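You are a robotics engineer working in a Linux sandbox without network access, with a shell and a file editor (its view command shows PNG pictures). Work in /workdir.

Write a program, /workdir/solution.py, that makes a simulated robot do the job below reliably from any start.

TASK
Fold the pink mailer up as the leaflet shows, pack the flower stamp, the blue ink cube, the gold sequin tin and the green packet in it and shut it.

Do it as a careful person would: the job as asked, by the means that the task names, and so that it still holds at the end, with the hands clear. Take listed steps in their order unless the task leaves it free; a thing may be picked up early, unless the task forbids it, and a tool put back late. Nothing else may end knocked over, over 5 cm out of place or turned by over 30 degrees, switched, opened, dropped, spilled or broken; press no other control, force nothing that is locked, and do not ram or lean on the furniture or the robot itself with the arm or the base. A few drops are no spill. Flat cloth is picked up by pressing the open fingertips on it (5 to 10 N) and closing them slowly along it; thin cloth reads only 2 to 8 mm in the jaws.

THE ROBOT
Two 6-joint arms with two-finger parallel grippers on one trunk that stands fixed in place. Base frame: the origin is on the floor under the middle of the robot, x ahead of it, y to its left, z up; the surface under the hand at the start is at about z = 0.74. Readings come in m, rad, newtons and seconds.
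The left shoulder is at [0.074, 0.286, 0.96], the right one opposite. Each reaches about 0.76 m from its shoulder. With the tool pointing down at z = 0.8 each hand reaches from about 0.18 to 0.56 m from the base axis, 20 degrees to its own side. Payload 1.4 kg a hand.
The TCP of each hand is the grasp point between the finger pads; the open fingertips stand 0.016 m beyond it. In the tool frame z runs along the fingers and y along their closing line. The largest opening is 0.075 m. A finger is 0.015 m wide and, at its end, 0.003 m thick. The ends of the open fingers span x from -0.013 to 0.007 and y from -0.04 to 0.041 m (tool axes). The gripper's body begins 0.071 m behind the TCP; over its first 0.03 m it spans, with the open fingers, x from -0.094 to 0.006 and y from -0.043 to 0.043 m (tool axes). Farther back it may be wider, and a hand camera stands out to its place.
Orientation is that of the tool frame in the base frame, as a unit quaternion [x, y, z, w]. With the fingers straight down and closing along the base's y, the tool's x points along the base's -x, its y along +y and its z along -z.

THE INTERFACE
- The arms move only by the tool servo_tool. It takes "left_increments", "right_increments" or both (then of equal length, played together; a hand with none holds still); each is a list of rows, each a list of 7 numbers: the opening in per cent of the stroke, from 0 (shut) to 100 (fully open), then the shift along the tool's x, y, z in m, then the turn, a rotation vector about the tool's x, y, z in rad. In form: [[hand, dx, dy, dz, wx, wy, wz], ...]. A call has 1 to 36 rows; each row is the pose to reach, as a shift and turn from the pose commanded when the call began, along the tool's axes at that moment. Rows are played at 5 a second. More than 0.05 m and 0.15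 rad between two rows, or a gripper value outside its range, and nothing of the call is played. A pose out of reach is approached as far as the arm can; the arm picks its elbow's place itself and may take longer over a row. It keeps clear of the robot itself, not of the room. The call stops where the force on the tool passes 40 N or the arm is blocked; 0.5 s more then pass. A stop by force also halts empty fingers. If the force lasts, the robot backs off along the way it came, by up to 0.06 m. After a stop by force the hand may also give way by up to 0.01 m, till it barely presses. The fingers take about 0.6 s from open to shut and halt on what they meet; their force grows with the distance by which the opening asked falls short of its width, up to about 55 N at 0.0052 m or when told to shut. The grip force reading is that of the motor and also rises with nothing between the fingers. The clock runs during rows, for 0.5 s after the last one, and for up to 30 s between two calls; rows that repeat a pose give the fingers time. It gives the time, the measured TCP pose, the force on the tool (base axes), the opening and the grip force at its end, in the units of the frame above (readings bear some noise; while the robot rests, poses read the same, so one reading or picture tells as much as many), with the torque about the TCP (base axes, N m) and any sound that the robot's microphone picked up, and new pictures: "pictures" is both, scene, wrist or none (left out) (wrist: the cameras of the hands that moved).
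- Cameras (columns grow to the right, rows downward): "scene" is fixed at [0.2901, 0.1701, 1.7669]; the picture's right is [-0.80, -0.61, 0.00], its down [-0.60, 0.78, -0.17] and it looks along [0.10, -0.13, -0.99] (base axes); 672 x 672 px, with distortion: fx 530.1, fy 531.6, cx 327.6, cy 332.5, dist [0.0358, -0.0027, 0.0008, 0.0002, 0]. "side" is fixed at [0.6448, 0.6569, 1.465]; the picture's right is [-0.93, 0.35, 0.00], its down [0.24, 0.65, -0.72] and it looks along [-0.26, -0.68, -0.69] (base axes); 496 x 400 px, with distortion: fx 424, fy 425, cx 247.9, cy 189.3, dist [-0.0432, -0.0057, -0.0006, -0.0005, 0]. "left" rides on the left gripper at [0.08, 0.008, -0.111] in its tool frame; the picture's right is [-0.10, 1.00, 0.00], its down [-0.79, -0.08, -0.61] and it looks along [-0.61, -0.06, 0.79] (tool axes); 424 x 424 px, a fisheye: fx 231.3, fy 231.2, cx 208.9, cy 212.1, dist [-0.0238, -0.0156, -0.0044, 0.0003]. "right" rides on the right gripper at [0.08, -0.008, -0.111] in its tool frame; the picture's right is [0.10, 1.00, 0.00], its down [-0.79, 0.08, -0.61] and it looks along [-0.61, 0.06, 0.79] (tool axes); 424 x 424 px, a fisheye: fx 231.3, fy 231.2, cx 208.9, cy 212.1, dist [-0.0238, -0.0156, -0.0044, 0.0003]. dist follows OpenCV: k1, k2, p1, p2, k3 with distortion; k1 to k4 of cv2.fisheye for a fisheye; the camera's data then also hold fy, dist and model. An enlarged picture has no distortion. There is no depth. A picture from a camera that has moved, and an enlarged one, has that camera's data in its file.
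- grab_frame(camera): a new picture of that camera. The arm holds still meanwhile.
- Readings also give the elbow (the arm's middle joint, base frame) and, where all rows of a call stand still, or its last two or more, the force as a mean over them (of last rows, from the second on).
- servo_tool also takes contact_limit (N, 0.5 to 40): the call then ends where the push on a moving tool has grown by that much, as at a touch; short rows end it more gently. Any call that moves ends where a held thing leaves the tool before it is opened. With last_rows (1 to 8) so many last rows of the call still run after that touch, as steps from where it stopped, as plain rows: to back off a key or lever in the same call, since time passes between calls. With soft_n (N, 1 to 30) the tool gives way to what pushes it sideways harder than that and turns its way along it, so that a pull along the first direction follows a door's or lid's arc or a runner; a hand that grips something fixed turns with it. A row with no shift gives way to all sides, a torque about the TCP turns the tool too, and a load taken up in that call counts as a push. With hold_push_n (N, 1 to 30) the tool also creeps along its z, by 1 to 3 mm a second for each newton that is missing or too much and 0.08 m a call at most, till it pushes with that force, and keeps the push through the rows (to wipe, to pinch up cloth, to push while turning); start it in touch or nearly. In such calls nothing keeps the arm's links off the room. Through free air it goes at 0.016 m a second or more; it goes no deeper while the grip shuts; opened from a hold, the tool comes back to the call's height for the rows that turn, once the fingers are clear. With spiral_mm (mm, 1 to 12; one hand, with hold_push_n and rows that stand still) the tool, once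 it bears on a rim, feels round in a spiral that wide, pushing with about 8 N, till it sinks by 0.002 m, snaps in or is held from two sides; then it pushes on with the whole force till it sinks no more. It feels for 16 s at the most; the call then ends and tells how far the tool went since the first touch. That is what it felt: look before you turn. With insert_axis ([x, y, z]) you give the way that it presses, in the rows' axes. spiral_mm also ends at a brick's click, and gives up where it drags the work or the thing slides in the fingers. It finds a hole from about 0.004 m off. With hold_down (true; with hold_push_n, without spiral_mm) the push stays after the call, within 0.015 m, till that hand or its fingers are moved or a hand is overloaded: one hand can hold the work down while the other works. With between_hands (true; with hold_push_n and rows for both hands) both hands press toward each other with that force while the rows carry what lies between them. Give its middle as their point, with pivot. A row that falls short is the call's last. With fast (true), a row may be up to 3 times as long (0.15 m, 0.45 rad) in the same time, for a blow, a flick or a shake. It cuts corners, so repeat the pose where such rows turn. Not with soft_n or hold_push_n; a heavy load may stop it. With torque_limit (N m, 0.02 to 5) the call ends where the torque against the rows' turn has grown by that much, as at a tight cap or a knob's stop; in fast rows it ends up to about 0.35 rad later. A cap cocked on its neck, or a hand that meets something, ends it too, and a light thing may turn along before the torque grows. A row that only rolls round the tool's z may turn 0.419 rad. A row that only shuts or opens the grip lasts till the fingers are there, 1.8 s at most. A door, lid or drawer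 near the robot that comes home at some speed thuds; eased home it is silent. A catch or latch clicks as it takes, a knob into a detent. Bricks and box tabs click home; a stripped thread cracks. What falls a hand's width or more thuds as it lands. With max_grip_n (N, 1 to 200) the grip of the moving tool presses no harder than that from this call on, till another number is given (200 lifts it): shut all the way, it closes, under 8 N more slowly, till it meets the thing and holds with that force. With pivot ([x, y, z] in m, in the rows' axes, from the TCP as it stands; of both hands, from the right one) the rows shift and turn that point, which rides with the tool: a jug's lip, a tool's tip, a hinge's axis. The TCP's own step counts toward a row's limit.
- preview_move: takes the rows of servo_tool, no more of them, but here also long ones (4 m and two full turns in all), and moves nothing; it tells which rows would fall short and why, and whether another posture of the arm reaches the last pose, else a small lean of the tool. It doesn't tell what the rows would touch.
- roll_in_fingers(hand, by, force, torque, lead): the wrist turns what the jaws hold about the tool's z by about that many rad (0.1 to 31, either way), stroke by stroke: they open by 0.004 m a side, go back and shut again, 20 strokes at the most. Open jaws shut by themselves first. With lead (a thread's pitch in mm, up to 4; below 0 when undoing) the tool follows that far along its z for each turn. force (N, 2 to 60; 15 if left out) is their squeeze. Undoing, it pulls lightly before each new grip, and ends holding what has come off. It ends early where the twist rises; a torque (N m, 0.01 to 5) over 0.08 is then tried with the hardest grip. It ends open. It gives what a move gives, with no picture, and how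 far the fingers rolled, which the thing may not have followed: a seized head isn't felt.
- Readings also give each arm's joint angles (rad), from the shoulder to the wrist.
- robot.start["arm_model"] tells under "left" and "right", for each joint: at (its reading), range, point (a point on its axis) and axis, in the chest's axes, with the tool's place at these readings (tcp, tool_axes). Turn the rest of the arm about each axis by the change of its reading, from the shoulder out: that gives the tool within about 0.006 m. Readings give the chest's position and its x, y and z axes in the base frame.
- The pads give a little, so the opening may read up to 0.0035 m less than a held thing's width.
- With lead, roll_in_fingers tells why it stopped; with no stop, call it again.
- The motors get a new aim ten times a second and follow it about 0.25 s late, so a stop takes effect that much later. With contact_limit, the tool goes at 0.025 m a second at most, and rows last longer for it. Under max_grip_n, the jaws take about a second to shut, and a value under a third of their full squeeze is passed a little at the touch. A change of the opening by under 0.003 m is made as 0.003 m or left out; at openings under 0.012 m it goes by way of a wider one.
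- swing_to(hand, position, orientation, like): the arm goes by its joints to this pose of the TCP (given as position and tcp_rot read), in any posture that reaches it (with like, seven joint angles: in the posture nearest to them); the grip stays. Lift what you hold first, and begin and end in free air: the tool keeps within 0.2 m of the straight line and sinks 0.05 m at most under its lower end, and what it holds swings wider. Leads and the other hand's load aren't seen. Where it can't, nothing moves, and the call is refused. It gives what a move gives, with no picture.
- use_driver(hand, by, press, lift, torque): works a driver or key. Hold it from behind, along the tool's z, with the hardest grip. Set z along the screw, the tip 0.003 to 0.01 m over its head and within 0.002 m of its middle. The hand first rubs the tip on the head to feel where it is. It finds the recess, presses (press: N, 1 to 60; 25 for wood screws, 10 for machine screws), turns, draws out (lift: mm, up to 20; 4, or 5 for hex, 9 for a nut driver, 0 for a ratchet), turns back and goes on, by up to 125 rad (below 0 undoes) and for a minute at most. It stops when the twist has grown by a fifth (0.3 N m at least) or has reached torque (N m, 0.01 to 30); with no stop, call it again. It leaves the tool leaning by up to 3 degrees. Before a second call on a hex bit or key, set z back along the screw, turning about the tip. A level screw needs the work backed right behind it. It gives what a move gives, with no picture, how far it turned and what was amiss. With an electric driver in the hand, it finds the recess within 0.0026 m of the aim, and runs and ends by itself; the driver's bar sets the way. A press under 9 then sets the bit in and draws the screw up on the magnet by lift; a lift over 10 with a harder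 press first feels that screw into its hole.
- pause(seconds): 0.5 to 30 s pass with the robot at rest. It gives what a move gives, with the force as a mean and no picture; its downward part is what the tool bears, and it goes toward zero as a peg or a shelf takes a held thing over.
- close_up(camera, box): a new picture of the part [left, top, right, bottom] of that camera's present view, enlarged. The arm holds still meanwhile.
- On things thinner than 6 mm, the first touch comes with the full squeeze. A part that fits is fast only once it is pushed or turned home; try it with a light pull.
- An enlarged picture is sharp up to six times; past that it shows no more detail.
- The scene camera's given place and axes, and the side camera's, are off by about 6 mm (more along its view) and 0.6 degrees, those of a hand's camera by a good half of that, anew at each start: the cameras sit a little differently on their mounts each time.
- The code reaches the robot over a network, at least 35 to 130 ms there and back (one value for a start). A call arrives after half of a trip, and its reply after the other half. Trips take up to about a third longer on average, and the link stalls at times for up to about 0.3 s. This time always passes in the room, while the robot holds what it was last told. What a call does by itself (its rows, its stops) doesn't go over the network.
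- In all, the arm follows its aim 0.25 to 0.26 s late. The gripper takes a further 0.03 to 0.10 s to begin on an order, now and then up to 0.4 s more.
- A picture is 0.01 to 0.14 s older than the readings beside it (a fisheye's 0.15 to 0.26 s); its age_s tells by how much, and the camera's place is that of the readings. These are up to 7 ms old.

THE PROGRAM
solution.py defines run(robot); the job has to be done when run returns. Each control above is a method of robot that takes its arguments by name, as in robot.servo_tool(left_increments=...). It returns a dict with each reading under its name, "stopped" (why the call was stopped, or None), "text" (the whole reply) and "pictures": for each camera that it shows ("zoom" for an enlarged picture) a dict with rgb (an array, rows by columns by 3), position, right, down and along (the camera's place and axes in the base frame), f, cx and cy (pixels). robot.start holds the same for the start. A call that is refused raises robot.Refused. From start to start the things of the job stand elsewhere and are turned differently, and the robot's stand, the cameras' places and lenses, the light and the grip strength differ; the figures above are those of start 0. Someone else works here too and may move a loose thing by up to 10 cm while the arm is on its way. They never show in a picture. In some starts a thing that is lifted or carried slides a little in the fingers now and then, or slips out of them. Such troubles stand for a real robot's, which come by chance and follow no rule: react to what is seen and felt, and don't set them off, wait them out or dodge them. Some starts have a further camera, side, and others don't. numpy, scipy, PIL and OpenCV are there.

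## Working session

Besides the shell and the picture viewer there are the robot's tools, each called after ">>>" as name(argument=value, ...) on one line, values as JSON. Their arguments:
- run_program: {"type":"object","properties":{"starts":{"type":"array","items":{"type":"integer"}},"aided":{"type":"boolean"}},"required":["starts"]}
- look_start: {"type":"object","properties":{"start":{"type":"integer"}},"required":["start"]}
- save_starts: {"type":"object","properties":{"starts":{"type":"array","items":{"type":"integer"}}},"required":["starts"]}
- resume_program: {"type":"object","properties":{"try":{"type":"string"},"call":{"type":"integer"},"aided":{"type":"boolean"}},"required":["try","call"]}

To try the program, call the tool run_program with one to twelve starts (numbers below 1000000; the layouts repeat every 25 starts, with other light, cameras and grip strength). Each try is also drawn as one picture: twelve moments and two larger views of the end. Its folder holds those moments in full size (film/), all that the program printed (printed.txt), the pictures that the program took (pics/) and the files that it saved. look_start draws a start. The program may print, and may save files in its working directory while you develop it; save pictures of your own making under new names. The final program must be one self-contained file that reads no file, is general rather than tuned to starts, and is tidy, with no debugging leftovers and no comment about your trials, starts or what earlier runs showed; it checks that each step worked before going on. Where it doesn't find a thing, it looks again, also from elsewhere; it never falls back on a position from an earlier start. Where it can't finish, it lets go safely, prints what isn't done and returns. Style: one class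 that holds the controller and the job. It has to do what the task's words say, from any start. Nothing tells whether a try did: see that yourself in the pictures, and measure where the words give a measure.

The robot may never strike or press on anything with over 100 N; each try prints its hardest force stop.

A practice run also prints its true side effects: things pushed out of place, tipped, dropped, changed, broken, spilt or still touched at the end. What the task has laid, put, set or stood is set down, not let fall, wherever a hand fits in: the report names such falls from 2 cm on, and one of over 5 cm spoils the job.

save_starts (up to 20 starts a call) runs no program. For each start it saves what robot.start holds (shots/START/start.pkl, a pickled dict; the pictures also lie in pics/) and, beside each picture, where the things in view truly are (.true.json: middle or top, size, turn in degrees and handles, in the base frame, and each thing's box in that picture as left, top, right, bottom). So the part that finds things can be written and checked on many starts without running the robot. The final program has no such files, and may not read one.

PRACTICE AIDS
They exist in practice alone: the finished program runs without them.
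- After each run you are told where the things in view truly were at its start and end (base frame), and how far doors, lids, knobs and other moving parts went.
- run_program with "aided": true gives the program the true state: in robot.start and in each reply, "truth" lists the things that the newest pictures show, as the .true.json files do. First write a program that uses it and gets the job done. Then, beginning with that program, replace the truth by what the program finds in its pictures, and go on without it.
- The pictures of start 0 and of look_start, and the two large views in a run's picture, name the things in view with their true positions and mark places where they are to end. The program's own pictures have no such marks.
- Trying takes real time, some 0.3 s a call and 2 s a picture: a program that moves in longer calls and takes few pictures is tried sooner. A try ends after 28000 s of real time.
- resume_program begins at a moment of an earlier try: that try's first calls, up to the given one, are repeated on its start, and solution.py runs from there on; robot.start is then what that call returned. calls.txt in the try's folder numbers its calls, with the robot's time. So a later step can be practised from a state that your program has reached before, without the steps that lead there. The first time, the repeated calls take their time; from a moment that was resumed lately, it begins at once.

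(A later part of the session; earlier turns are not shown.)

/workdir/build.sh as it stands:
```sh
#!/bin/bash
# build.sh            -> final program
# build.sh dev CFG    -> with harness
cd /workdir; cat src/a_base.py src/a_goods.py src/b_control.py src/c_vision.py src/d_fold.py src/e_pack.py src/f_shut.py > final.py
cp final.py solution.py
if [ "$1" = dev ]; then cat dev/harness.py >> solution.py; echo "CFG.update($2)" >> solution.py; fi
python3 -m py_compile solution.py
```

```bash
cd /workdir && ./build.sh && ls runs/146_start80{01,05,20}/views_*; for r in 146_start8001 146_start8005 146_start8014; do echo "=== $r"; sed -n '/== 10 packing/,/== 11/p' runs/$r/log.txt | grep -v "^     all" | cut -c1-190 | grep -E "look|see|FALLEN|Error|slide|hold_side|release|REACH" | head -50; done
```

```text
runs/146_start8001/views_389.pkl
runs/146_start8005/views_408.pkl
runs/146_start8005/views_436.pkl
runs/146_start8020/views_390.pkl
runs/146_start8020/views_418.pkl
=== 146_start8001
  look18 #301 share=0.90 box=[404.8  64.1   7.8] d=[-4.2 -2.9 -0.2] tilt=0.0 lid=-22
   see flower stamp #304 scene none (1) ([0.449, -0.343, 0.757], 0, 0)
   see flower stamp #304 scene none (18) ([0.449, -0.343, 0.757], 0, 0)
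   see flower stamp #305 right none (1) ([0.449, -0.343, 0.757], 0, 0)
   see flower stamp #305 right none (18) ([0.449, -0.343, 0.757], 0, 0)
   see flower stamp #306 left none (1) ([0.449, -0.343, 0.757], 0, 0)
   see flower stamp #306 left none (18) ([0.449, -0.343, 0.757], 0, 0)
   see flower stamp #310 scene 0.74 [ 442. -344.  749.] 65 h=17 d=[-7. -1.] dyaw=-3 foot=0.749 tilt=0 age=0 0.3s
   see flower stamp #314 right 0.67 [ 433. -344.  749.] 60 h=17 d=[-16.  -1.] dyaw=-8 foot=0.749 tilt=0 age=0 0.3s
  look19 #323 share=0.91 box=[404.4  63.1   7.6] d=[-4.6 -3.9 -0.4] tilt=0.0 
  look20 #337 share=0.42 box=[532.6 190.5  14.9] d=[ 70.6 -55.5  37.9] tilt=0.0 lid=-8/-24
    self.look(lid=(-40, 8))
  File "solution.py", line 1992, in look
    try: Packer.look(s,**loose)
  File "solution.py", line 922, in look
    raise RuntimeError("the mailer does not look as expected")
RuntimeError: the mailer does not look as expected
#338 t=553.5 release l tip=[-131.9  108.7  130.8] err=[ 0.1 -0.1  0.8] rot=0.2 F=[ 0.3  0.  -0.2] gap=74.8 G=0 q=[ -3  13 112  54  61 -87]
#342 t=558.6 release r tip=[-202.9 -285.7  130. ] err=[-1.7 -0.4 -0. ] rot=0.2 F=[-1.8 -0.   0.2] gap=73.1 G=0 q=[ 19  22 100  48  62 -76]
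  look21 #349 share=0.92 box=[459.4 240.9 -23.8] d=[-2.6 -5.1 -0.8] tilt=0.0 
  look22 #354 share=0.91 box=[459.  241.6 -23.8] d=[-3.  -4.4 -0.8] tilt=0.0 lid=-25
#355 t=573.4 hold_side r tip=[ -9.6 -94.7  28.7] err=[-1.6  0.2 -1.3] rot=0.2 F=[ 0.2  2.5 -0.1] gap=32.2 G=0 q=[ 57  74  32  57 115  76]
#357 t=577.0 hold_side r tip=[ -8.5 -97.1  25.2] err=[-0.5 -2.2 -4.8] rot=0.4 F=[0.8 0.8 6.5] gap=9.0 G=28 q=[ 57  74  33  57 114  76]
#359 t=583.0 slide r tip=[  65.3 -276.8   27.1] err=[-1.7 -3.9 -2.9] rot=0.5 F=[ 0.   1.  -1.2] gap=9.0 G=28 q=[ 38  33 111   7  96  27]
#360 t=584.7 release r tip=[-11.3 -97.   27.9] err=[-3.3 -2.1 -2.1] rot=0.4 F=[ 1.9  0.5 -0.4] gap=31.9 G=0 q=[ 38  33 111   7  96  27]
  look23 #366 share=0.91 box=[400.4  60.3   8.8] d=[-3.6 -3.7 -0.2] tilt=0.0 lid=-24
   see flower stamp #369 scene none (1) ([0.442, -0.057, 0.748], 0, 0)
   see flower stamp #369 scene none (18) ([0.442, -0.057, 0.748], 0, 0)
   see flower stamp #370 right none (1) ([0.442, -0.057, 0.748], 0, 0)
   see flower stamp #370 right none (18) ([0.442, -0.057, 0.748], 0, 0)
   see flower stamp #371 left none (1) ([0.442, -0.057, 0.748], 0, 0)
   see flower stamp #371 left none (18) ([0.442, -0.057, 0.748], 0, 0)
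   see flower stamp #375 scene none (1) ([0.442, -0.057, 0.748], 0, 0)
   see flower stamp #375 scene none (18) ([0.442, -0.057, 0.748], 0, 0)
   see flower stamp #376 right none (1) ([0.442, -0.057, 0.748], 0, 0)
   see flower stamp #376 right none (18) ([0.442, -0.057, 0.748], 0, 0)
   see flower stamp #377 left none (1) ([0.442, -0.057, 0.748], 0, 0)
   see flower stamp #377 left none (18) ([0.442, -0.057, 0.748], 0, 0)
   see flower stamp #381 scene none (1) ([0.442, -0.057, 0.748], 0, 0)
   see flower stamp #381 scene none (18) ([0.442, -0.057, 0.748], 0, 0)
   see flower stamp #382 right none (1) ([0.442, -0.057, 0.748], 0, 0)
   see flower stamp #382 right none (18) ([0.442, -0.057, 0.748], 0, 0)
   see flower stamp #383 left none (1) ([0.442, -0.057, 0.748], 0, 0)
   see flower stamp #383 left none (18) ([0.442, -0.057, 0.748], 0, 0)
   see flower stamp #387 scene none (1) ([0.442, -0.057, 0.748], 0, 0)
   see flower stamp #387 scene none (18) ([0.442, -0.057, 0.748], 0, 0)
   see flower stamp #388 right none (1) ([0.442, -0.057, 0.748], 0, 0)
   see flower stamp #388 right none (18) ([0.442, -0.057, 0.748], 0, 0)
   see flower stamp #389 left none (1) ([0.442, -0.057, 0.748], 0, 0)
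   see flower stamp #389 left none (18) ([0.442, -0.057, 0.748], 0, 0)
=== 146_start8005
  look18 #323 share=0.86 box=[402.4  59.1   8.4] d=[3.4 2.1 0.4] tilt=0.0 lid=-24
   see flower stamp #326 scene 0.63 [ 507. -329.  749.] 10 h=17 d=[4. 6.] dyaw=2 foot=0.749 tilt=0 age=0 0.3s
   see flower stamp #330 right 0.71 [ 506. -331.  749.] 105 h=17 d=[3. 4.] dyaw=7 foot=0.749 tilt=0 age=0 0.3s
  look19 #339 share=0.87 box=[401.7  58.5   8.4] d=[2.7 1.5 0.4] tilt=0.0 
  look20 #353 share=0.82 box=[436.3 230.7 -14.2] d=[ 2.3  1.7 -0.2] tilt=0.0 lid=-26/-26
   see flower stamp #356 scene 0.67 [428.5  92.4 740. ] 10 h=17 d=[1.5 1.4] dyaw=2 foot=0.74 tilt=0 age=0 0.3s
    raise RuntimeError(f"the {name} does not lie well in the box")
RuntimeError: the flower stamp does not lie well in the box
#357 t=549.5 release l tip=[-74.  153.7 130.5] err=[-0.1 -0.5  0.5] rot=0.3 F=[-1.2 -0.4  1. ] gap=75.1 G=0 q=[ -23   28   91   73   62 -110]
#361 t=554.0 release r tip=[  58.7 -223.2  131.7] err=[1.  0.3 1.7] rot=0.4 F=[-0.5 -0.6 -0.3] gap=75.1 G=0 q=[ 32  40  73  54  63 -58]
  look21 #368 share=0.87 box=[434.5 231.7 -14.1] d=[ 0.5  2.7 -0.1] tilt=0.0 
  look22 #373 share=0.87 box=[434.4 231.7 -14. ] d=[ 0.4  2.7 -0. ] tilt=0.0 lid=-27
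#374 t=566.8 hold_side r tip=[ -6.6 -96.9  31.1] err=[ 1.5 -2.1  1.1] rot=0.2 F=[ 0.6 -0.4 -0.5] gap=30.9 G=0 q=[ 54  73  34  64 111  68]
#376 t=570.5 hold_side r tip=[ -6.3 -97.5  29.4] err=[ 1.7 -2.7 -0.6] rot=0.1 F=[0.1 0.3 7. ] gap=8.8 G=37 q=[ 54  72  35  63 111  68]
#378 t=575.6 slide r tip=[  41.7 -267.4   28.2] err=[ 0.6 -2.8 -1.7] rot=0.5 F=[ 0.7  1.1 -1.5] gap=8.8 G=37 q=[ 37  36 105  19 100  30]
#379 t=577.2 release r tip=[ -7.6 -96.8  29.5] err=[ 0.4 -2.  -0.4] rot=0.2 F=[ 0.3 -0.1 -1.1] gap=32.0 G=0 q=[ 37  36 105  19  99  30]
  look23 #385 share=0.87 box=[403.3  57.5   8.5] d=[4.3 2.5 0.5] tilt=0.0 lid=-26
   see flower stamp #388 scene none (1) ([0.433, -0.059, 0.748], 0, 0)
   see flower stamp #388 scene none (18) ([0.433, -0.059, 0.748], 0, 0)
   see flower stamp #389 right none (1) ([0.433, -0.059, 0.748], 0, 0)
   see flower stamp #389 right none (18) ([0.433, -0.059, 0.748], 0, 0)
   see flower stamp #390 left none (1) ([0.433, -0.059, 0.748], 0, 0)
   see flower stamp #390 left none (18) ([0.433, -0.059, 0.748], 0, 0)
   see flower stamp #394 scene none (1) ([0.433, -0.059, 0.748], 0, 0)
   see flower stamp #394 scene none (18) ([0.433, -0.059, 0.748], 0, 0)
   see flower stamp #395 right none (1) ([0.433, -0.059, 0.748], 0, 0)
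   see flower stamp #395 right none (18) ([0.433, -0.059, 0.748], 0, 0)
   see flower stamp #396 left none (1) ([0.433, -0.059, 0.748], 0, 0)
   see flower stamp #396 left none (18) ([0.433, -0.059, 0.748], 0, 0)
   see flower stamp #400 scene none (1) ([0.433, -0.059, 0.748], 0, 0)
   see flower stamp #400 scene none (18) ([0.433, -0.059, 0.748], 0, 0)
   see flower stamp #401 right none (1) ([0.433, -0.059, 0.748], 0, 0)
   see flower stamp #401 right none (18) ([0.433, -0.059, 0.748], 0, 0)
   see flower stamp #402 left none (1) ([0.433, -0.059, 0.748], 0, 0)
   see flower stamp #402 left none (18) ([0.433, -0.059, 0.748], 0, 0)
   see flower stamp #406 scene none (1) ([0.433, -0.059, 0.748], 0, 0)
   see flower stamp #406 scene none (18) ([0.433, -0.059, 0.748], 0, 0)
   see flower stamp #407 right none (1) ([0.433, -0.059, 0.748], 0, 0)
   see flower stamp #407 right none (18) ([0.433, -0.059, 0.748], 0, 0)
   see flower stamp #408 left none (1) ([0.433, -0.059, 0.748], 0, 0)
   see flower stamp #408 left none (18) ([0.433, -0.059, 0.748], 0, 0)
   FALLEN flower stamp #408 0.00 [428.5  92.4 740. ] 10 h=17 14s ([0.433, -0.059, 0.748], 8.0, 0)
  look24 #413 share=0.85 box=[403.4  57.7   8.6] d=[4.4 2.7 0.6] tilt=0.0 lid=-26
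   see flower stamp #416 scene none (1) ([0.433, -0.059, 0.748], 0, 0)
   see flower stamp #416 scene none (18) ([0.433, -0.059, 0.748], 0, 0)
   see flower stamp #417 right none (1) ([0.433, -0.059, 0.748], 0, 0)
   see flower stamp #417 right none (18) ([0.433, -0.059, 0.748], 0, 0)
   see flower stamp #418 left none (1) ([0.433, -0.059, 0.748], 0, 0)
   see flower stamp #418 left none (18) ([0.433, -0.059, 0.748], 0, 0)
   see flower stamp #422 scene none (1) ([0.433, -0.059, 0.748], 0, 0)
=== 146_start8014
  look18 #300 share=0.87 box=[405.7  61.2   7.7] d=[-2.3  3.2 -0.3] tilt=0.0 lid=-25
   see flower stamp #303 scene none (1) ([0.564, -0.272, 0.757], 0, 0)
   see flower stamp #303 scene none (18) ([0.564, -0.272, 0.757], 0, 0)
   see flower stamp #304 right none (1) ([0.564, -0.272, 0.757], 0, 0)
   see flower stamp #304 right none (18) ([0.564, -0.272, 0.757], 0, 0)
   see flower stamp #305 left none (1) ([0.564, -0.272, 0.757], 0, 0)
   see flower stamp #305 left none (18) ([0.564, -0.272, 0.757], 0, 0)
   see flower stamp #309 scene 0.71 [ 562. -266.  749.] 80 h=17 d=[-2.  6.] dyaw=-2 foot=0.749 tilt=0 age=0 0.3s
   see flower stamp #313 right 0.69 [ 561. -265.  749.] 80 h=17 d=[-3.  7.] dyaw=-2 foot=0.749 tilt=0 age=0 0.4s
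  look19 #322 share=0.87 box=[405.4  60.1   7.6] d=[-2.6  2.1 -0.4] tilt=0.0 
  look20 #336 share=0.44 box=[546.8 137.2  38. ] d=[ 85.8 -98.8  59. ] tilt=0.0 lid=-22
    self.look(lid=(-40, 8))
  File "solution.py", line 1992, in look
    try: Packer.look(s,**loose)
  File "solution.py", line 922, in look
    raise RuntimeError("the mailer does not look as expected")
RuntimeError: the mailer does not look as expected
#337 t=542.2 release l tip=[-58.1 199.9 130.5] err=[0.1 0.4 0.5] rot=0.2 F=[-0.7 -0.2  0.7] gap=74.9 G=0 q=[ -2  14 112  53  59 -89]
#341 t=547.0 release r tip=[-276.1 -137.4  131.3] err=[ 0.2 -1.4  1.3] rot=0.1 F=[-1.   0.2 -0.8] gap=73.3 G=0 q=[ 17  24  97  53  63 -75]
  look21 #348 share=0.77 box=[481.3 193.4  70. ] d=[ 20.3 -42.6  91. ] tilt=0.0 LW=10/1
  look22 #353 share=0.81 box=[480.8 192.6  69.6] d=[ 19.8 -43.4  90.6] tilt=0.0 lid=-32
#355 t=559.5 hold_side r tip=[ -8.  -94.6  30.8] err=[0.4 0.  0.8] rot=0.3 F=[-3.2  0.6 -0. ] gap=31.7 G=0 q=[ 41  79  32  26  81 -22]
    self.hold_side("right")
  File "solution.py", line 1313, in hold_side
    raise RuntimeError(f"the {hand} hand does not hold the card")
RuntimeError: the right hand does not hold the card
#357 t=564.0 release l tip=[157.4 141.8 130.6] err=[-1.7 -0.9  0.6] rot=0.3 F=[0.6 0.3 0.5] gap=74.9 G=0 q=[ -23   27   93   70   60 -113]
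#361 t=569.0 release r tip=[ -8.5 -95.2  30. ] err=[-0.2 -0.6  0. ] rot=0.1 F=[0.1 0.1 0. ] gap=32.0 G=0 q=[ 41  79  31  26  81 -22]
  look23 #369 share=0.64 box=[549.5 282.4  68.7] d=[ 19.5 -48.6  88.7] tilt=0.0 
  look24 #374 share=0.79 box=[549.4 284.2  69.6] d=[ 19.4 -46.8  89.6] tilt=0.0 lid=-16
#374 t=578.0 hold_side r tip=[-304.7    5.7  130.7] err=[ 0.9 -0.5  0.7] rot=0.4 F=[-0.5  0.5 -0.1] gap=74.9 G=0 q=[ 33  40  72  53  65 -57]
    raise RuntimeError(f"a place is out of the {hand} hand's reach")
RuntimeError: a place is out of the right hand's reach
#375 t=580.4 release l tip=[ 55.3 177.3 130.9] err=[-0.6  0.   0.9] rot=0.4 F=[-0.1  0.7 -0.3] gap=74.9 G=0 q=[ -24   28   92   71   60 -114]
#379 t=585.0 release r tip=[-304.4    5.5  130.3] err=[ 1.2 -0.7  0.4] rot=0.4 F=[-1.4  0.7  0.1] gap=74.9 G=0 q=[ 33  40  72  53  65 -57]
  look25 #386 share=0.78 box=[549.3 284.2  69.8] d=[ 19.3 -46.8  89.8] tilt=0.0 
  look26 #391 share=0.82 box=[549.3 283.9  69.7] d=[ 19.3 -47.1  89.7] tilt=0.0 lid=-16
#391 t=592.4 hold_side r tip=[-304.3    6.1  131.3] err=[ 1.  -0.1  1.3] rot=0.2 F=[ 0.6 -0.6  0. ] gap=74.9 G=0 q=[ 33  41  72  53  65 -57]
    raise RuntimeError(f"a place is out of the {hand} hand's reach")
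RuntimeError: a place is out of the right hand's reach
#392 t=594.9 release l tip=[ 55.6 177.1 130. ] err=[-0.7 -0.  -0. ] rot=0.1 F=[-0.3 -0.  -0.4] gap=74.9 G=0 q=[ -24   28   92   71   61 -114]
#396 t=599.5 release r tip=[-304.1    5.9  131.3] err=[ 1.2 -0.2  1.4] rot=0.2 F=[ 0.2 -0.2  0.4] gap=74.9 G=0 q=[ 33  41  72  53  65 -57]
```

```bash
cd /workdir && cat dev/fallen.py | head -50; grep -n "def hold_side" -A22 src/d_fold.py; grep -n "def slide" -B1 -A3 src/d_fold.py
```

```text
import sys,pickle,time,numpy as np,cv2
sys.path.insert(0,'dev'); from relook import F
def load(p):
    d=pickle.load(open(p,'rb'))
    for v in d['views']: v['tints']=F.tints(cv2.GaussianBlur(v['rgb'].astype(np.float32),(0,0),0.7))
    return d
def one(name):
    t=D['truth'][name]; V=D['views']; c=[]; t0=time.time()
    for k,v in enumerate(V):
        for j,sh in enumerate(F.GOODS[name].shapes):
            if F.in_sight(v,F.WHOLE_TABLE):
                f=F.locate(v,sh,F.in_sight(v,F.WHOLE_TABLE)); e=np.linalg.norm(f.place[:2]-1000*np.array(t['centre'][:2]))
                c.append((F.borne_out(f,V),f'{k}{v["camera"][0]} j{j} h{sh.height:.0f} {f.share:.2f} oc{f.off_colour:.2f} e{e:.0f} y{f.yaw} {f.place}',e))
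    c.sort(reverse=True)
    return '\n'.join([f'{name} {t["centre"]} {t["yaw"]} {t["tilt"]} {time.time()-t0:.0f}s']+[f'   {a:.2f} {b}' for a,b,e in c[:3]+[x for x in c if x[2]>25][:2]])
if __name__=='__main__':
    from multiprocessing import Pool
    D=load(sys.argv[1]); cv2.setNumThreads(1)
    ims=[cv2.resize(v['rgb'][...,::-1],(500,500)) for v in D['views'] if v['camera']!='left']
    cv2.imwrite('v/a.png',np.vstack([np.hstack(ims[0::2]),np.hstack(ims[1::2])]))
    with Pool(2) as p: print('\n'.join(p.map(one,sys.argv[2:] or list(F.GOODS))))
360:    def hold_side(self, hand):
361-        """Takes the mailer by a finished side wall; gives the grip's place and turn."""
362-        place, turn = vec(-8, 94.8, 30), Ry(-24)
363-        self.use(hand, TIP)
364-        self.go(hand, at(place + 70 * Z, turn, 32), at(place))
365-        self.pinch(hand, [at(gap=14)], 30, 5, 13)
366-        self.go(hand, at(push=-4 * Z), dwell=1)
367-        return place, turn
368-
369-    def fold_ear(self, hand, wall):
370-        """Pushes an ear in and far round with the shut fingers, so that it springs back to square."""
371-        name, is_back = f"left_{wall}_ear", wall == "back"
372-        end, stands, far = (1 if is_back else -1), self.angle(wall), (148 if is_back else 146)
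373-
374-        def behind(angle, force=0.0, offset=NONE):
375-            leans = stands - is_back * np.interp(angle, (90, 150), (0, 12))
376-            turn, shift = panel_pose(name, **{wall: leans, name: angle})
377-            tip = turn @ vec(end * 91.5, 138.8, -4.5 if is_back else -2.5) + shift
378-            tool = (Rx(-np.interp(angle, (60, 100, 135), (50, 25, 8)))
379-                    @ Ry(-np.interp(angle, (0, 60, 100, 135), (15, 45, 45, 39))) if is_back else Rz(-90) @ Ry(-33))
380-            return at(np.maximum(tip, (-np.inf, -np.inf, 24)) + offset, tool, 0, force * turn[:, 2])
381-
382-        way_in = [(18, 70, 75), (18, 40, 10), (14, 0, 0)] if is_back else [(-18, 30, 75), (-18, 10, 10), (-14, 0, 0)]
73-
74:    def slide(self, hands, place, drag=0.0):
75-        """Moves the mailer along the table with hands that hold it or bear on it."""
76-        start, (origin, axes) = self.box_place(), self.box_pose()
77-        change = np.r_[place[:2] - start[:2], wrapped(place[2] - start[2])]
```

```bash
cd /workdir && ls && wc -l src/*.py && cat src/e_pack.py
```

```text
__pycache__
build.sh
dev
exp.sh
final.py
last.sh
mk.sh
mk4.sh
mk5.sh
mo.py
pics
runs
shots
solution.py
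src
src_101
src_102
src_113
src_118
src_121
src_126
src_133
src_135
src_143
src_145
start0
v
  379 src/a_base.py
  129 src/a_goods.py
  208 src/b_control.py
  232 src/c_vision.py
  546 src/d_fold.py
  250 src/e_pack.py
  189 src/f_shut.py
 1933 total

    # -------------------------------------------------------------- packing

    def goods_view(self, camera):
        picture = self.picture(camera)
        return dict(self.view(picture), tints=tints(picture["colour"]))

    def see(self, name, view, shape, middles):
        """Notes where a good lies, if a view shows it in a shape near one of some places."""
        middles = in_sight(view, middles)
        if not middles:
            return False
        found = locate(view, shape, middles, 12 if shape.fallen else 100)
        expected = name in self.goods and np.linalg.norm(found.place - self.goods[name].place) < 15
        if shape.fallen:
            return expected and found.share - found.off_colour > 0.35
        if found.share < (0.5 if expected else 0.62):
            return False
        self.goods[name] = found
        return True

    def see_again(self, name, view):
        return name in self.goods and self.see(name, view, self.goods[name].shape, [self.goods[name].place])

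    def see_fallen(self, name, views):
        """Notes where a good lies that may have toppled, by the pose on which several views agree."""
        region = [self.goods[name].place] if name in self.set_in else WHOLE_TABLE
        others = [other.place for its, other in self.goods.items() if its != name]
        guesses = [locate(view, shape, in_sight(view, region))
                   for view in views if in_sight(view, region) for shape in GOODS[name].shapes]
        shares = [borne_out(guess, views) * all(np.linalg.norm(guess.place - other) > 20 for other in others)
                  for guess in guesses]
        if max(shares) > (0.36 if name in self.set_in else 0.2):
            self.goods[name] = guesses[np.argmax(shares)]
        elif name not in self.set_in:
            raise RuntimeError(f"the {name} cannot be seen")

    def find(self, *names):
        """Looks for goods; for those that stay hidden also from elsewhere, and then as they may have fallen."""
        views = []
        for poses in ({}, ASIDE, AHEAD, ABOVE):
            self.rest(*HANDS)
            if poses:
                self.travel({hand: [pose] for hand, pose in poses.items()}, step=45, swing=8, dwell=1)
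            for camera in ("scene", "right", "left"):
                views.append(self.goods_view(camera))
                names = [name for name in names if not (
                    self.see_again(name, views[-1]) or self.see(name, views[-1], GOODS[name].upright, WHOLE_TABLE))]
                if not names:
                    return
        for name in names:
            self.see_fallen(name, views)

    def is_inside(self, name):
        x, y, _ = self.local("left", self.goods[name].place)
        return abs(x) < 56 and abs(y) < 86

    def outline_in_box(self, name):
        seen = self.goods[name]
        return self.local("left", seen.place + seen.shape.outline @ Rz(seen.yaw).T).T

    def is_seated(self, name):
        """Whether a good lies in the box clear of where the tuck flap and the wings come down."""
        x, y, _ = self.outline_in_box(name)
        return self.is_inside(name) and x.min() > -54 and abs(y).max() < 83

    def box_points(self):
        poses = self.panel_poses(self.state)
        return np.vstack([PANELS[name].rim @ turn.T + shift for name, (turn, shift) in poses.items()])

    def choose_grip(self, name, box_points, hands=HANDS):
        """The best way to take a good: within reach, clear of box and other goods, and leaning as its slot asks."""
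        seen, grips = self.goods[name], []
        others = [other.place + other.shape.height * Z + disc(max(other.shape.size))
                  for other in self.goods.values() if other is not seen]
        points = np.vstack([box_points - height * Z for height in (0, 45, 90)] + others)
        points = points[(np.linalg.norm((points - seen.place)[:, :2], axis=1) < 260) & (points[:, 2] > TABLE + 5)]
        for hand, yaw in itertools.product(hands, seen.yaw + np.arange(0, 360, 10)):
            off_course = abs(wrapped(yaw - bearing(seen.place - self.chains[hand].points[0])))
            askew = 0 if seen.shape.round else abs((yaw - seen.yaw + 45) % 90 - 45)
            across = (MIRROR[hand] @ (self.places["pack"] - seen.place))[1]
            if askew > 20 or off_course > 75 or across > 78:
                continue
            gap = min(FULL_GAP, max(GOODS[name].upright.size) + 20 + askew / 2)
            for pitch in sweep(0, 48, 4):
                height = 2.5 + 6 * np.sin(np.radians(pitch)) + 0.4 * (seen.shape.height - 17)
                tip, turn = seen.place + height * Z, Rz(yaw) @ Ry(-pitch) @ DOWN
                room = hand_clearance(tip, turn, gap, points) if len(points) else np.inf
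                off_trunk = (tip - 190 * turn[:, 2])[0] - np.interp(pitch, (0, 16, 28), (245, 254, 234))
                cramped = max(0, 8 - room) + max(0, -off_trunk)
                cost = (0.7 * abs(pitch - GOODS[name].pitch) + 1.5 * askew + 0.25 * off_course + 4 * cramped
                        + 0.1 * max(0.0, across))
                grips.append(SimpleNamespace(hand=hand, tip=tip, turn=turn, gap=gap, pitch=pitch,
                                             height=height, room=room, cost=cost))
        for hand in hands:
            self.use(hand, TIP)
        return next((grip for grip in sorted(grips, key=lambda grip: grip.cost)
                     if self.reaches(grip.hand, grip.tip, grip.turn, 3)), None)

    def go_round(self, hand, goal, **options):
        """Takes a hand to a waypoint in the base frame; once the lid stands, by a lane that passes its wing."""
        def in_lane(point):
            x, y, z = self.local(hand, point)
            return self.in_base(hand, at((min(x, 180), max(y, 250), z)))[0]

        lane = [at(in_lane(self.aim(hand)[0])), at(in_lane(goal[0]), *goal[1:])] if self.locked else []
        self.travel({hand: lane + [goal]}, **options)

    def leave_goods(self, hand):
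        self.rise(hand, 100)
        self.go_round(hand, self.in_base(hand, at((-10, 250, 130))))

    def lower_round(self, grip, most):
        """Lowers open fingers round a good in two stages; tells whether they got there without landing on it."""
        for heights in ((30, 16, 9), (4, 0)):
            self.travel({grip.hand: [at(grip.tip + height * Z) for height in heights]}, step=15, dwell=1)
            if self.borne(grip.hand) > most:
                return False
        return True

    def approach(self, name):
        """Brings open fingers down round a good. Where it is not seen or felt to be, it is sought anew."""
        for number in range(6):
            grip, expected = self.choose_grip(name, self.box_points()), self.goods[name].place
            if grip is None:
                raise RuntimeError(f"the {name} is out of reach")
            self.rest(*HANDS)
            self.go_round(grip.hand, at(grip.tip + (60 + grip.pitch) * Z, grip.turn, grip.gap), swing=8, dwell=2)
            view = self.goods_view(grip.hand)
            seen = self.see_again(name, view)
            # The hand's slanted view tells little along its line of sight.
            sight, shift = expected - view["place"], self.goods[name].place - expected
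            shift -= sight * (shift @ sight) / (sight @ sight)
            in_place = np.linalg.norm(shift) < 15
            if in_place and (seen or number > 1 or self.goods[name].shape.fallen):
                grip.tip = grip.tip + shift * (1, 1, 0)
                if self.lower_round(grip, 8 + 2 * number):
                    return grip
            self.leave_goods(grip.hand)
            if in_place:
                self.find(name)
        raise RuntimeError(f"the {name} is not where it is expected")

    def holds(self, grip):
        return max(12, grip.width - 8) < self.gap(grip.hand) < grip.width + 4

    def check_hold(self, grip):
        if not self.holds(grip):
            raise RuntimeError(f"the {grip.hand} hand does not hold the good")

    def set_down(self, grip, tip):
        """Lowers a held good till it bears, lets go of it and lifts the hand."""
        hand = grip.hand
        for height in (12, 5, 0, -3):
            self.travel({hand: [at(tip + height * Z)]}, step=8, dwell=1)
            if self.borne(hand) > 12:
                break
        self.check_hold(grip)
        self.travel({hand: [at(gap=min(FULL_GAP, grip.width + 9))]}, dwell=3, grip=200)
        self.rise(hand, 100)

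    def carry(self, name, deliver):
        """Picks a good up and has it delivered; after trouble it is set down where it was taken."""
        grip = self.approach(name)
        hand = grip.hand
        self.travel({hand: [at(gap=0)]}, dwell=5, grip=15)
        grip.width = self.gap(hand)
        grip.length = max(self.goods[name].shape.size, key=lambda side: abs(side - grip.width))
        try:
            self.check_hold(grip)
            self.travel({hand: [at(grip.tip + (105 if self.is_inside(name) and self.locked else 30) * Z)]}, step=15)
            self.check_hold(grip)
            deliver(name, grip)
        except RuntimeError:
            if self.holds(grip):
                self.rise(hand, 100)
                self.go_round(hand, at(grip.tip + 90 * Z, grip.turn))
                self.set_down(grip, grip.tip)
            self.leave_goods(hand)
            raise

    def park(self, name, grip):
        """Sets a held good down on a free spot on its hand's side."""
        wanted, options = {"left": ((340, 540), (sweep(320, 440, 20), sweep(520, 600, 20))),
                           "right": ((460, -280), (sweep(360, 560, 20), sweep(-400, -200, 20)))}[grip.hand]
        others = [other.place[:2] for its, other in self.goods.items() if its != name]
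        free = [(x, y) for x, y in itertools.product(*options) if np.linalg.norm(vec(x, y) - others, axis=1).min() > 90]
        x, y = min(free, key=lambda spot: np.linalg.norm(np.subtract(spot, wanted))
                   + 12 * max(0.0, 15 - self.clearance((*spot, 0), disc(100))))
        tip = vec(x, y, TABLE + grip.height)
        turn = Rz(bearing(tip - self.chains[grip.hand].points[0])) @ Ry(-min(grip.pitch, 40)) @ DOWN
        self.travel({grip.hand: [at(vec(440, (grip.tip[1] + y) / 2, tip[2] + 45)), at(tip + 30 * Z, turn)]})
        self.check_hold(grip)
        self.set_down(grip, tip)
        self.goods[name].place = vec(x, y, TABLE)

    def fetch_far_goods(self):
        """Moves goods aside that the raised lid would later shield from the hands."""
        origin, axes = table_pose(*self.places["pack"])
        poses = {name: panel_pose(name, back=90, lid=-25) for name in ("lid", "tuck", "left_wing", "right_wing")}
        lid = np.vstack([PANELS[name].rim @ turn.T + shift for name, (turn, shift) in poses.items()]) @ axes.T + origin
        self.find(*GOODS)
        for name in sorted(GOODS, key=lambda name: self.goods[name].place[0]):
            side = "left" if self.goods[name].place[1] > origin[1] + 100 else "right"
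            grip = self.choose_grip(name, lid, [side])
            if grip is None or grip.room < 0:
                self.carry(name, self.park)
                self.find(name)

    def slot(self, good, grip):
        """Where a held good goes: near the back wall, or midway between the good there and the tuck flap."""
        x = 54 - grip.length / 2 if good.row > 0 else np.clip((self.free_up_to[good.column] - 57) / 2, -25, -21)
        return MIRROR[grip.hand] @ vec(x, 34 * good.column, 3 + grip.height)

    def put_in(self, name, grip):
        """Takes a held good over the side wall, high enough for one that hangs askew, and sets it down in its slot."""
        hand, good = grip.hand, GOODS[name]
        height = max(45, self.aim(hand)[0][2] - TABLE)
        self.go_round(hand, self.in_base(hand, at((-25, 220, height), Ry(-good.pitch))), dwell=1)
        self.check_hold(grip)
        self.look()
        slot = self.slot(good, grip)
        over, crossing = slot + vec(-10 * good.row, 0, 88), 122
        turn = self.posture(hand, (slot, over),
                            (Rz(-yaw) @ Ry(-good.pitch - more) for more in (0, 5, 10) for yaw in (0, 8, 16)))
        self.go(hand, at((-25, 170, crossing), turn), at((-25, 34, crossing)), at(over * (0, 1, 1) - 25 * X), at(over))
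        self.check_hold(grip)
        self.go(hand, at(over - 62 * Z), step=15)
        self.set_down(grip, self.in_base(hand, at(slot))[0])
        self.goods[name].place = self.in_base(hand, at(slot - grip.height * Z))[0]
        self.set_in.add(name)
        self.go(hand, at((-25, 100, 115)))

    def pack(self, name):
        """Puts a good in the box, and sets it right if it has come to lie in the lid's way or in another's slot."""
        self.bring_near()
        self.find(name)
        if not self.is_seated(name):
            self.carry(name, self.put_in)
        elif name not in self.set_in:
            self.set_in.add(name)
            grip = self.choose_grip(name, self.box_points())
            if grip is not None and grip.room > 0:
                self.carry(name, self.put_in)
        self.rest(*HANDS)
        self.look(lid=(-40, 8))
        self.find(name)
        if not self.is_seated(name):
            raise RuntimeError(f"the {name} does not lie well in the box")
        self.free_up_to[GOODS[name].column] = self.outline_in_box(name)[0].min()
```

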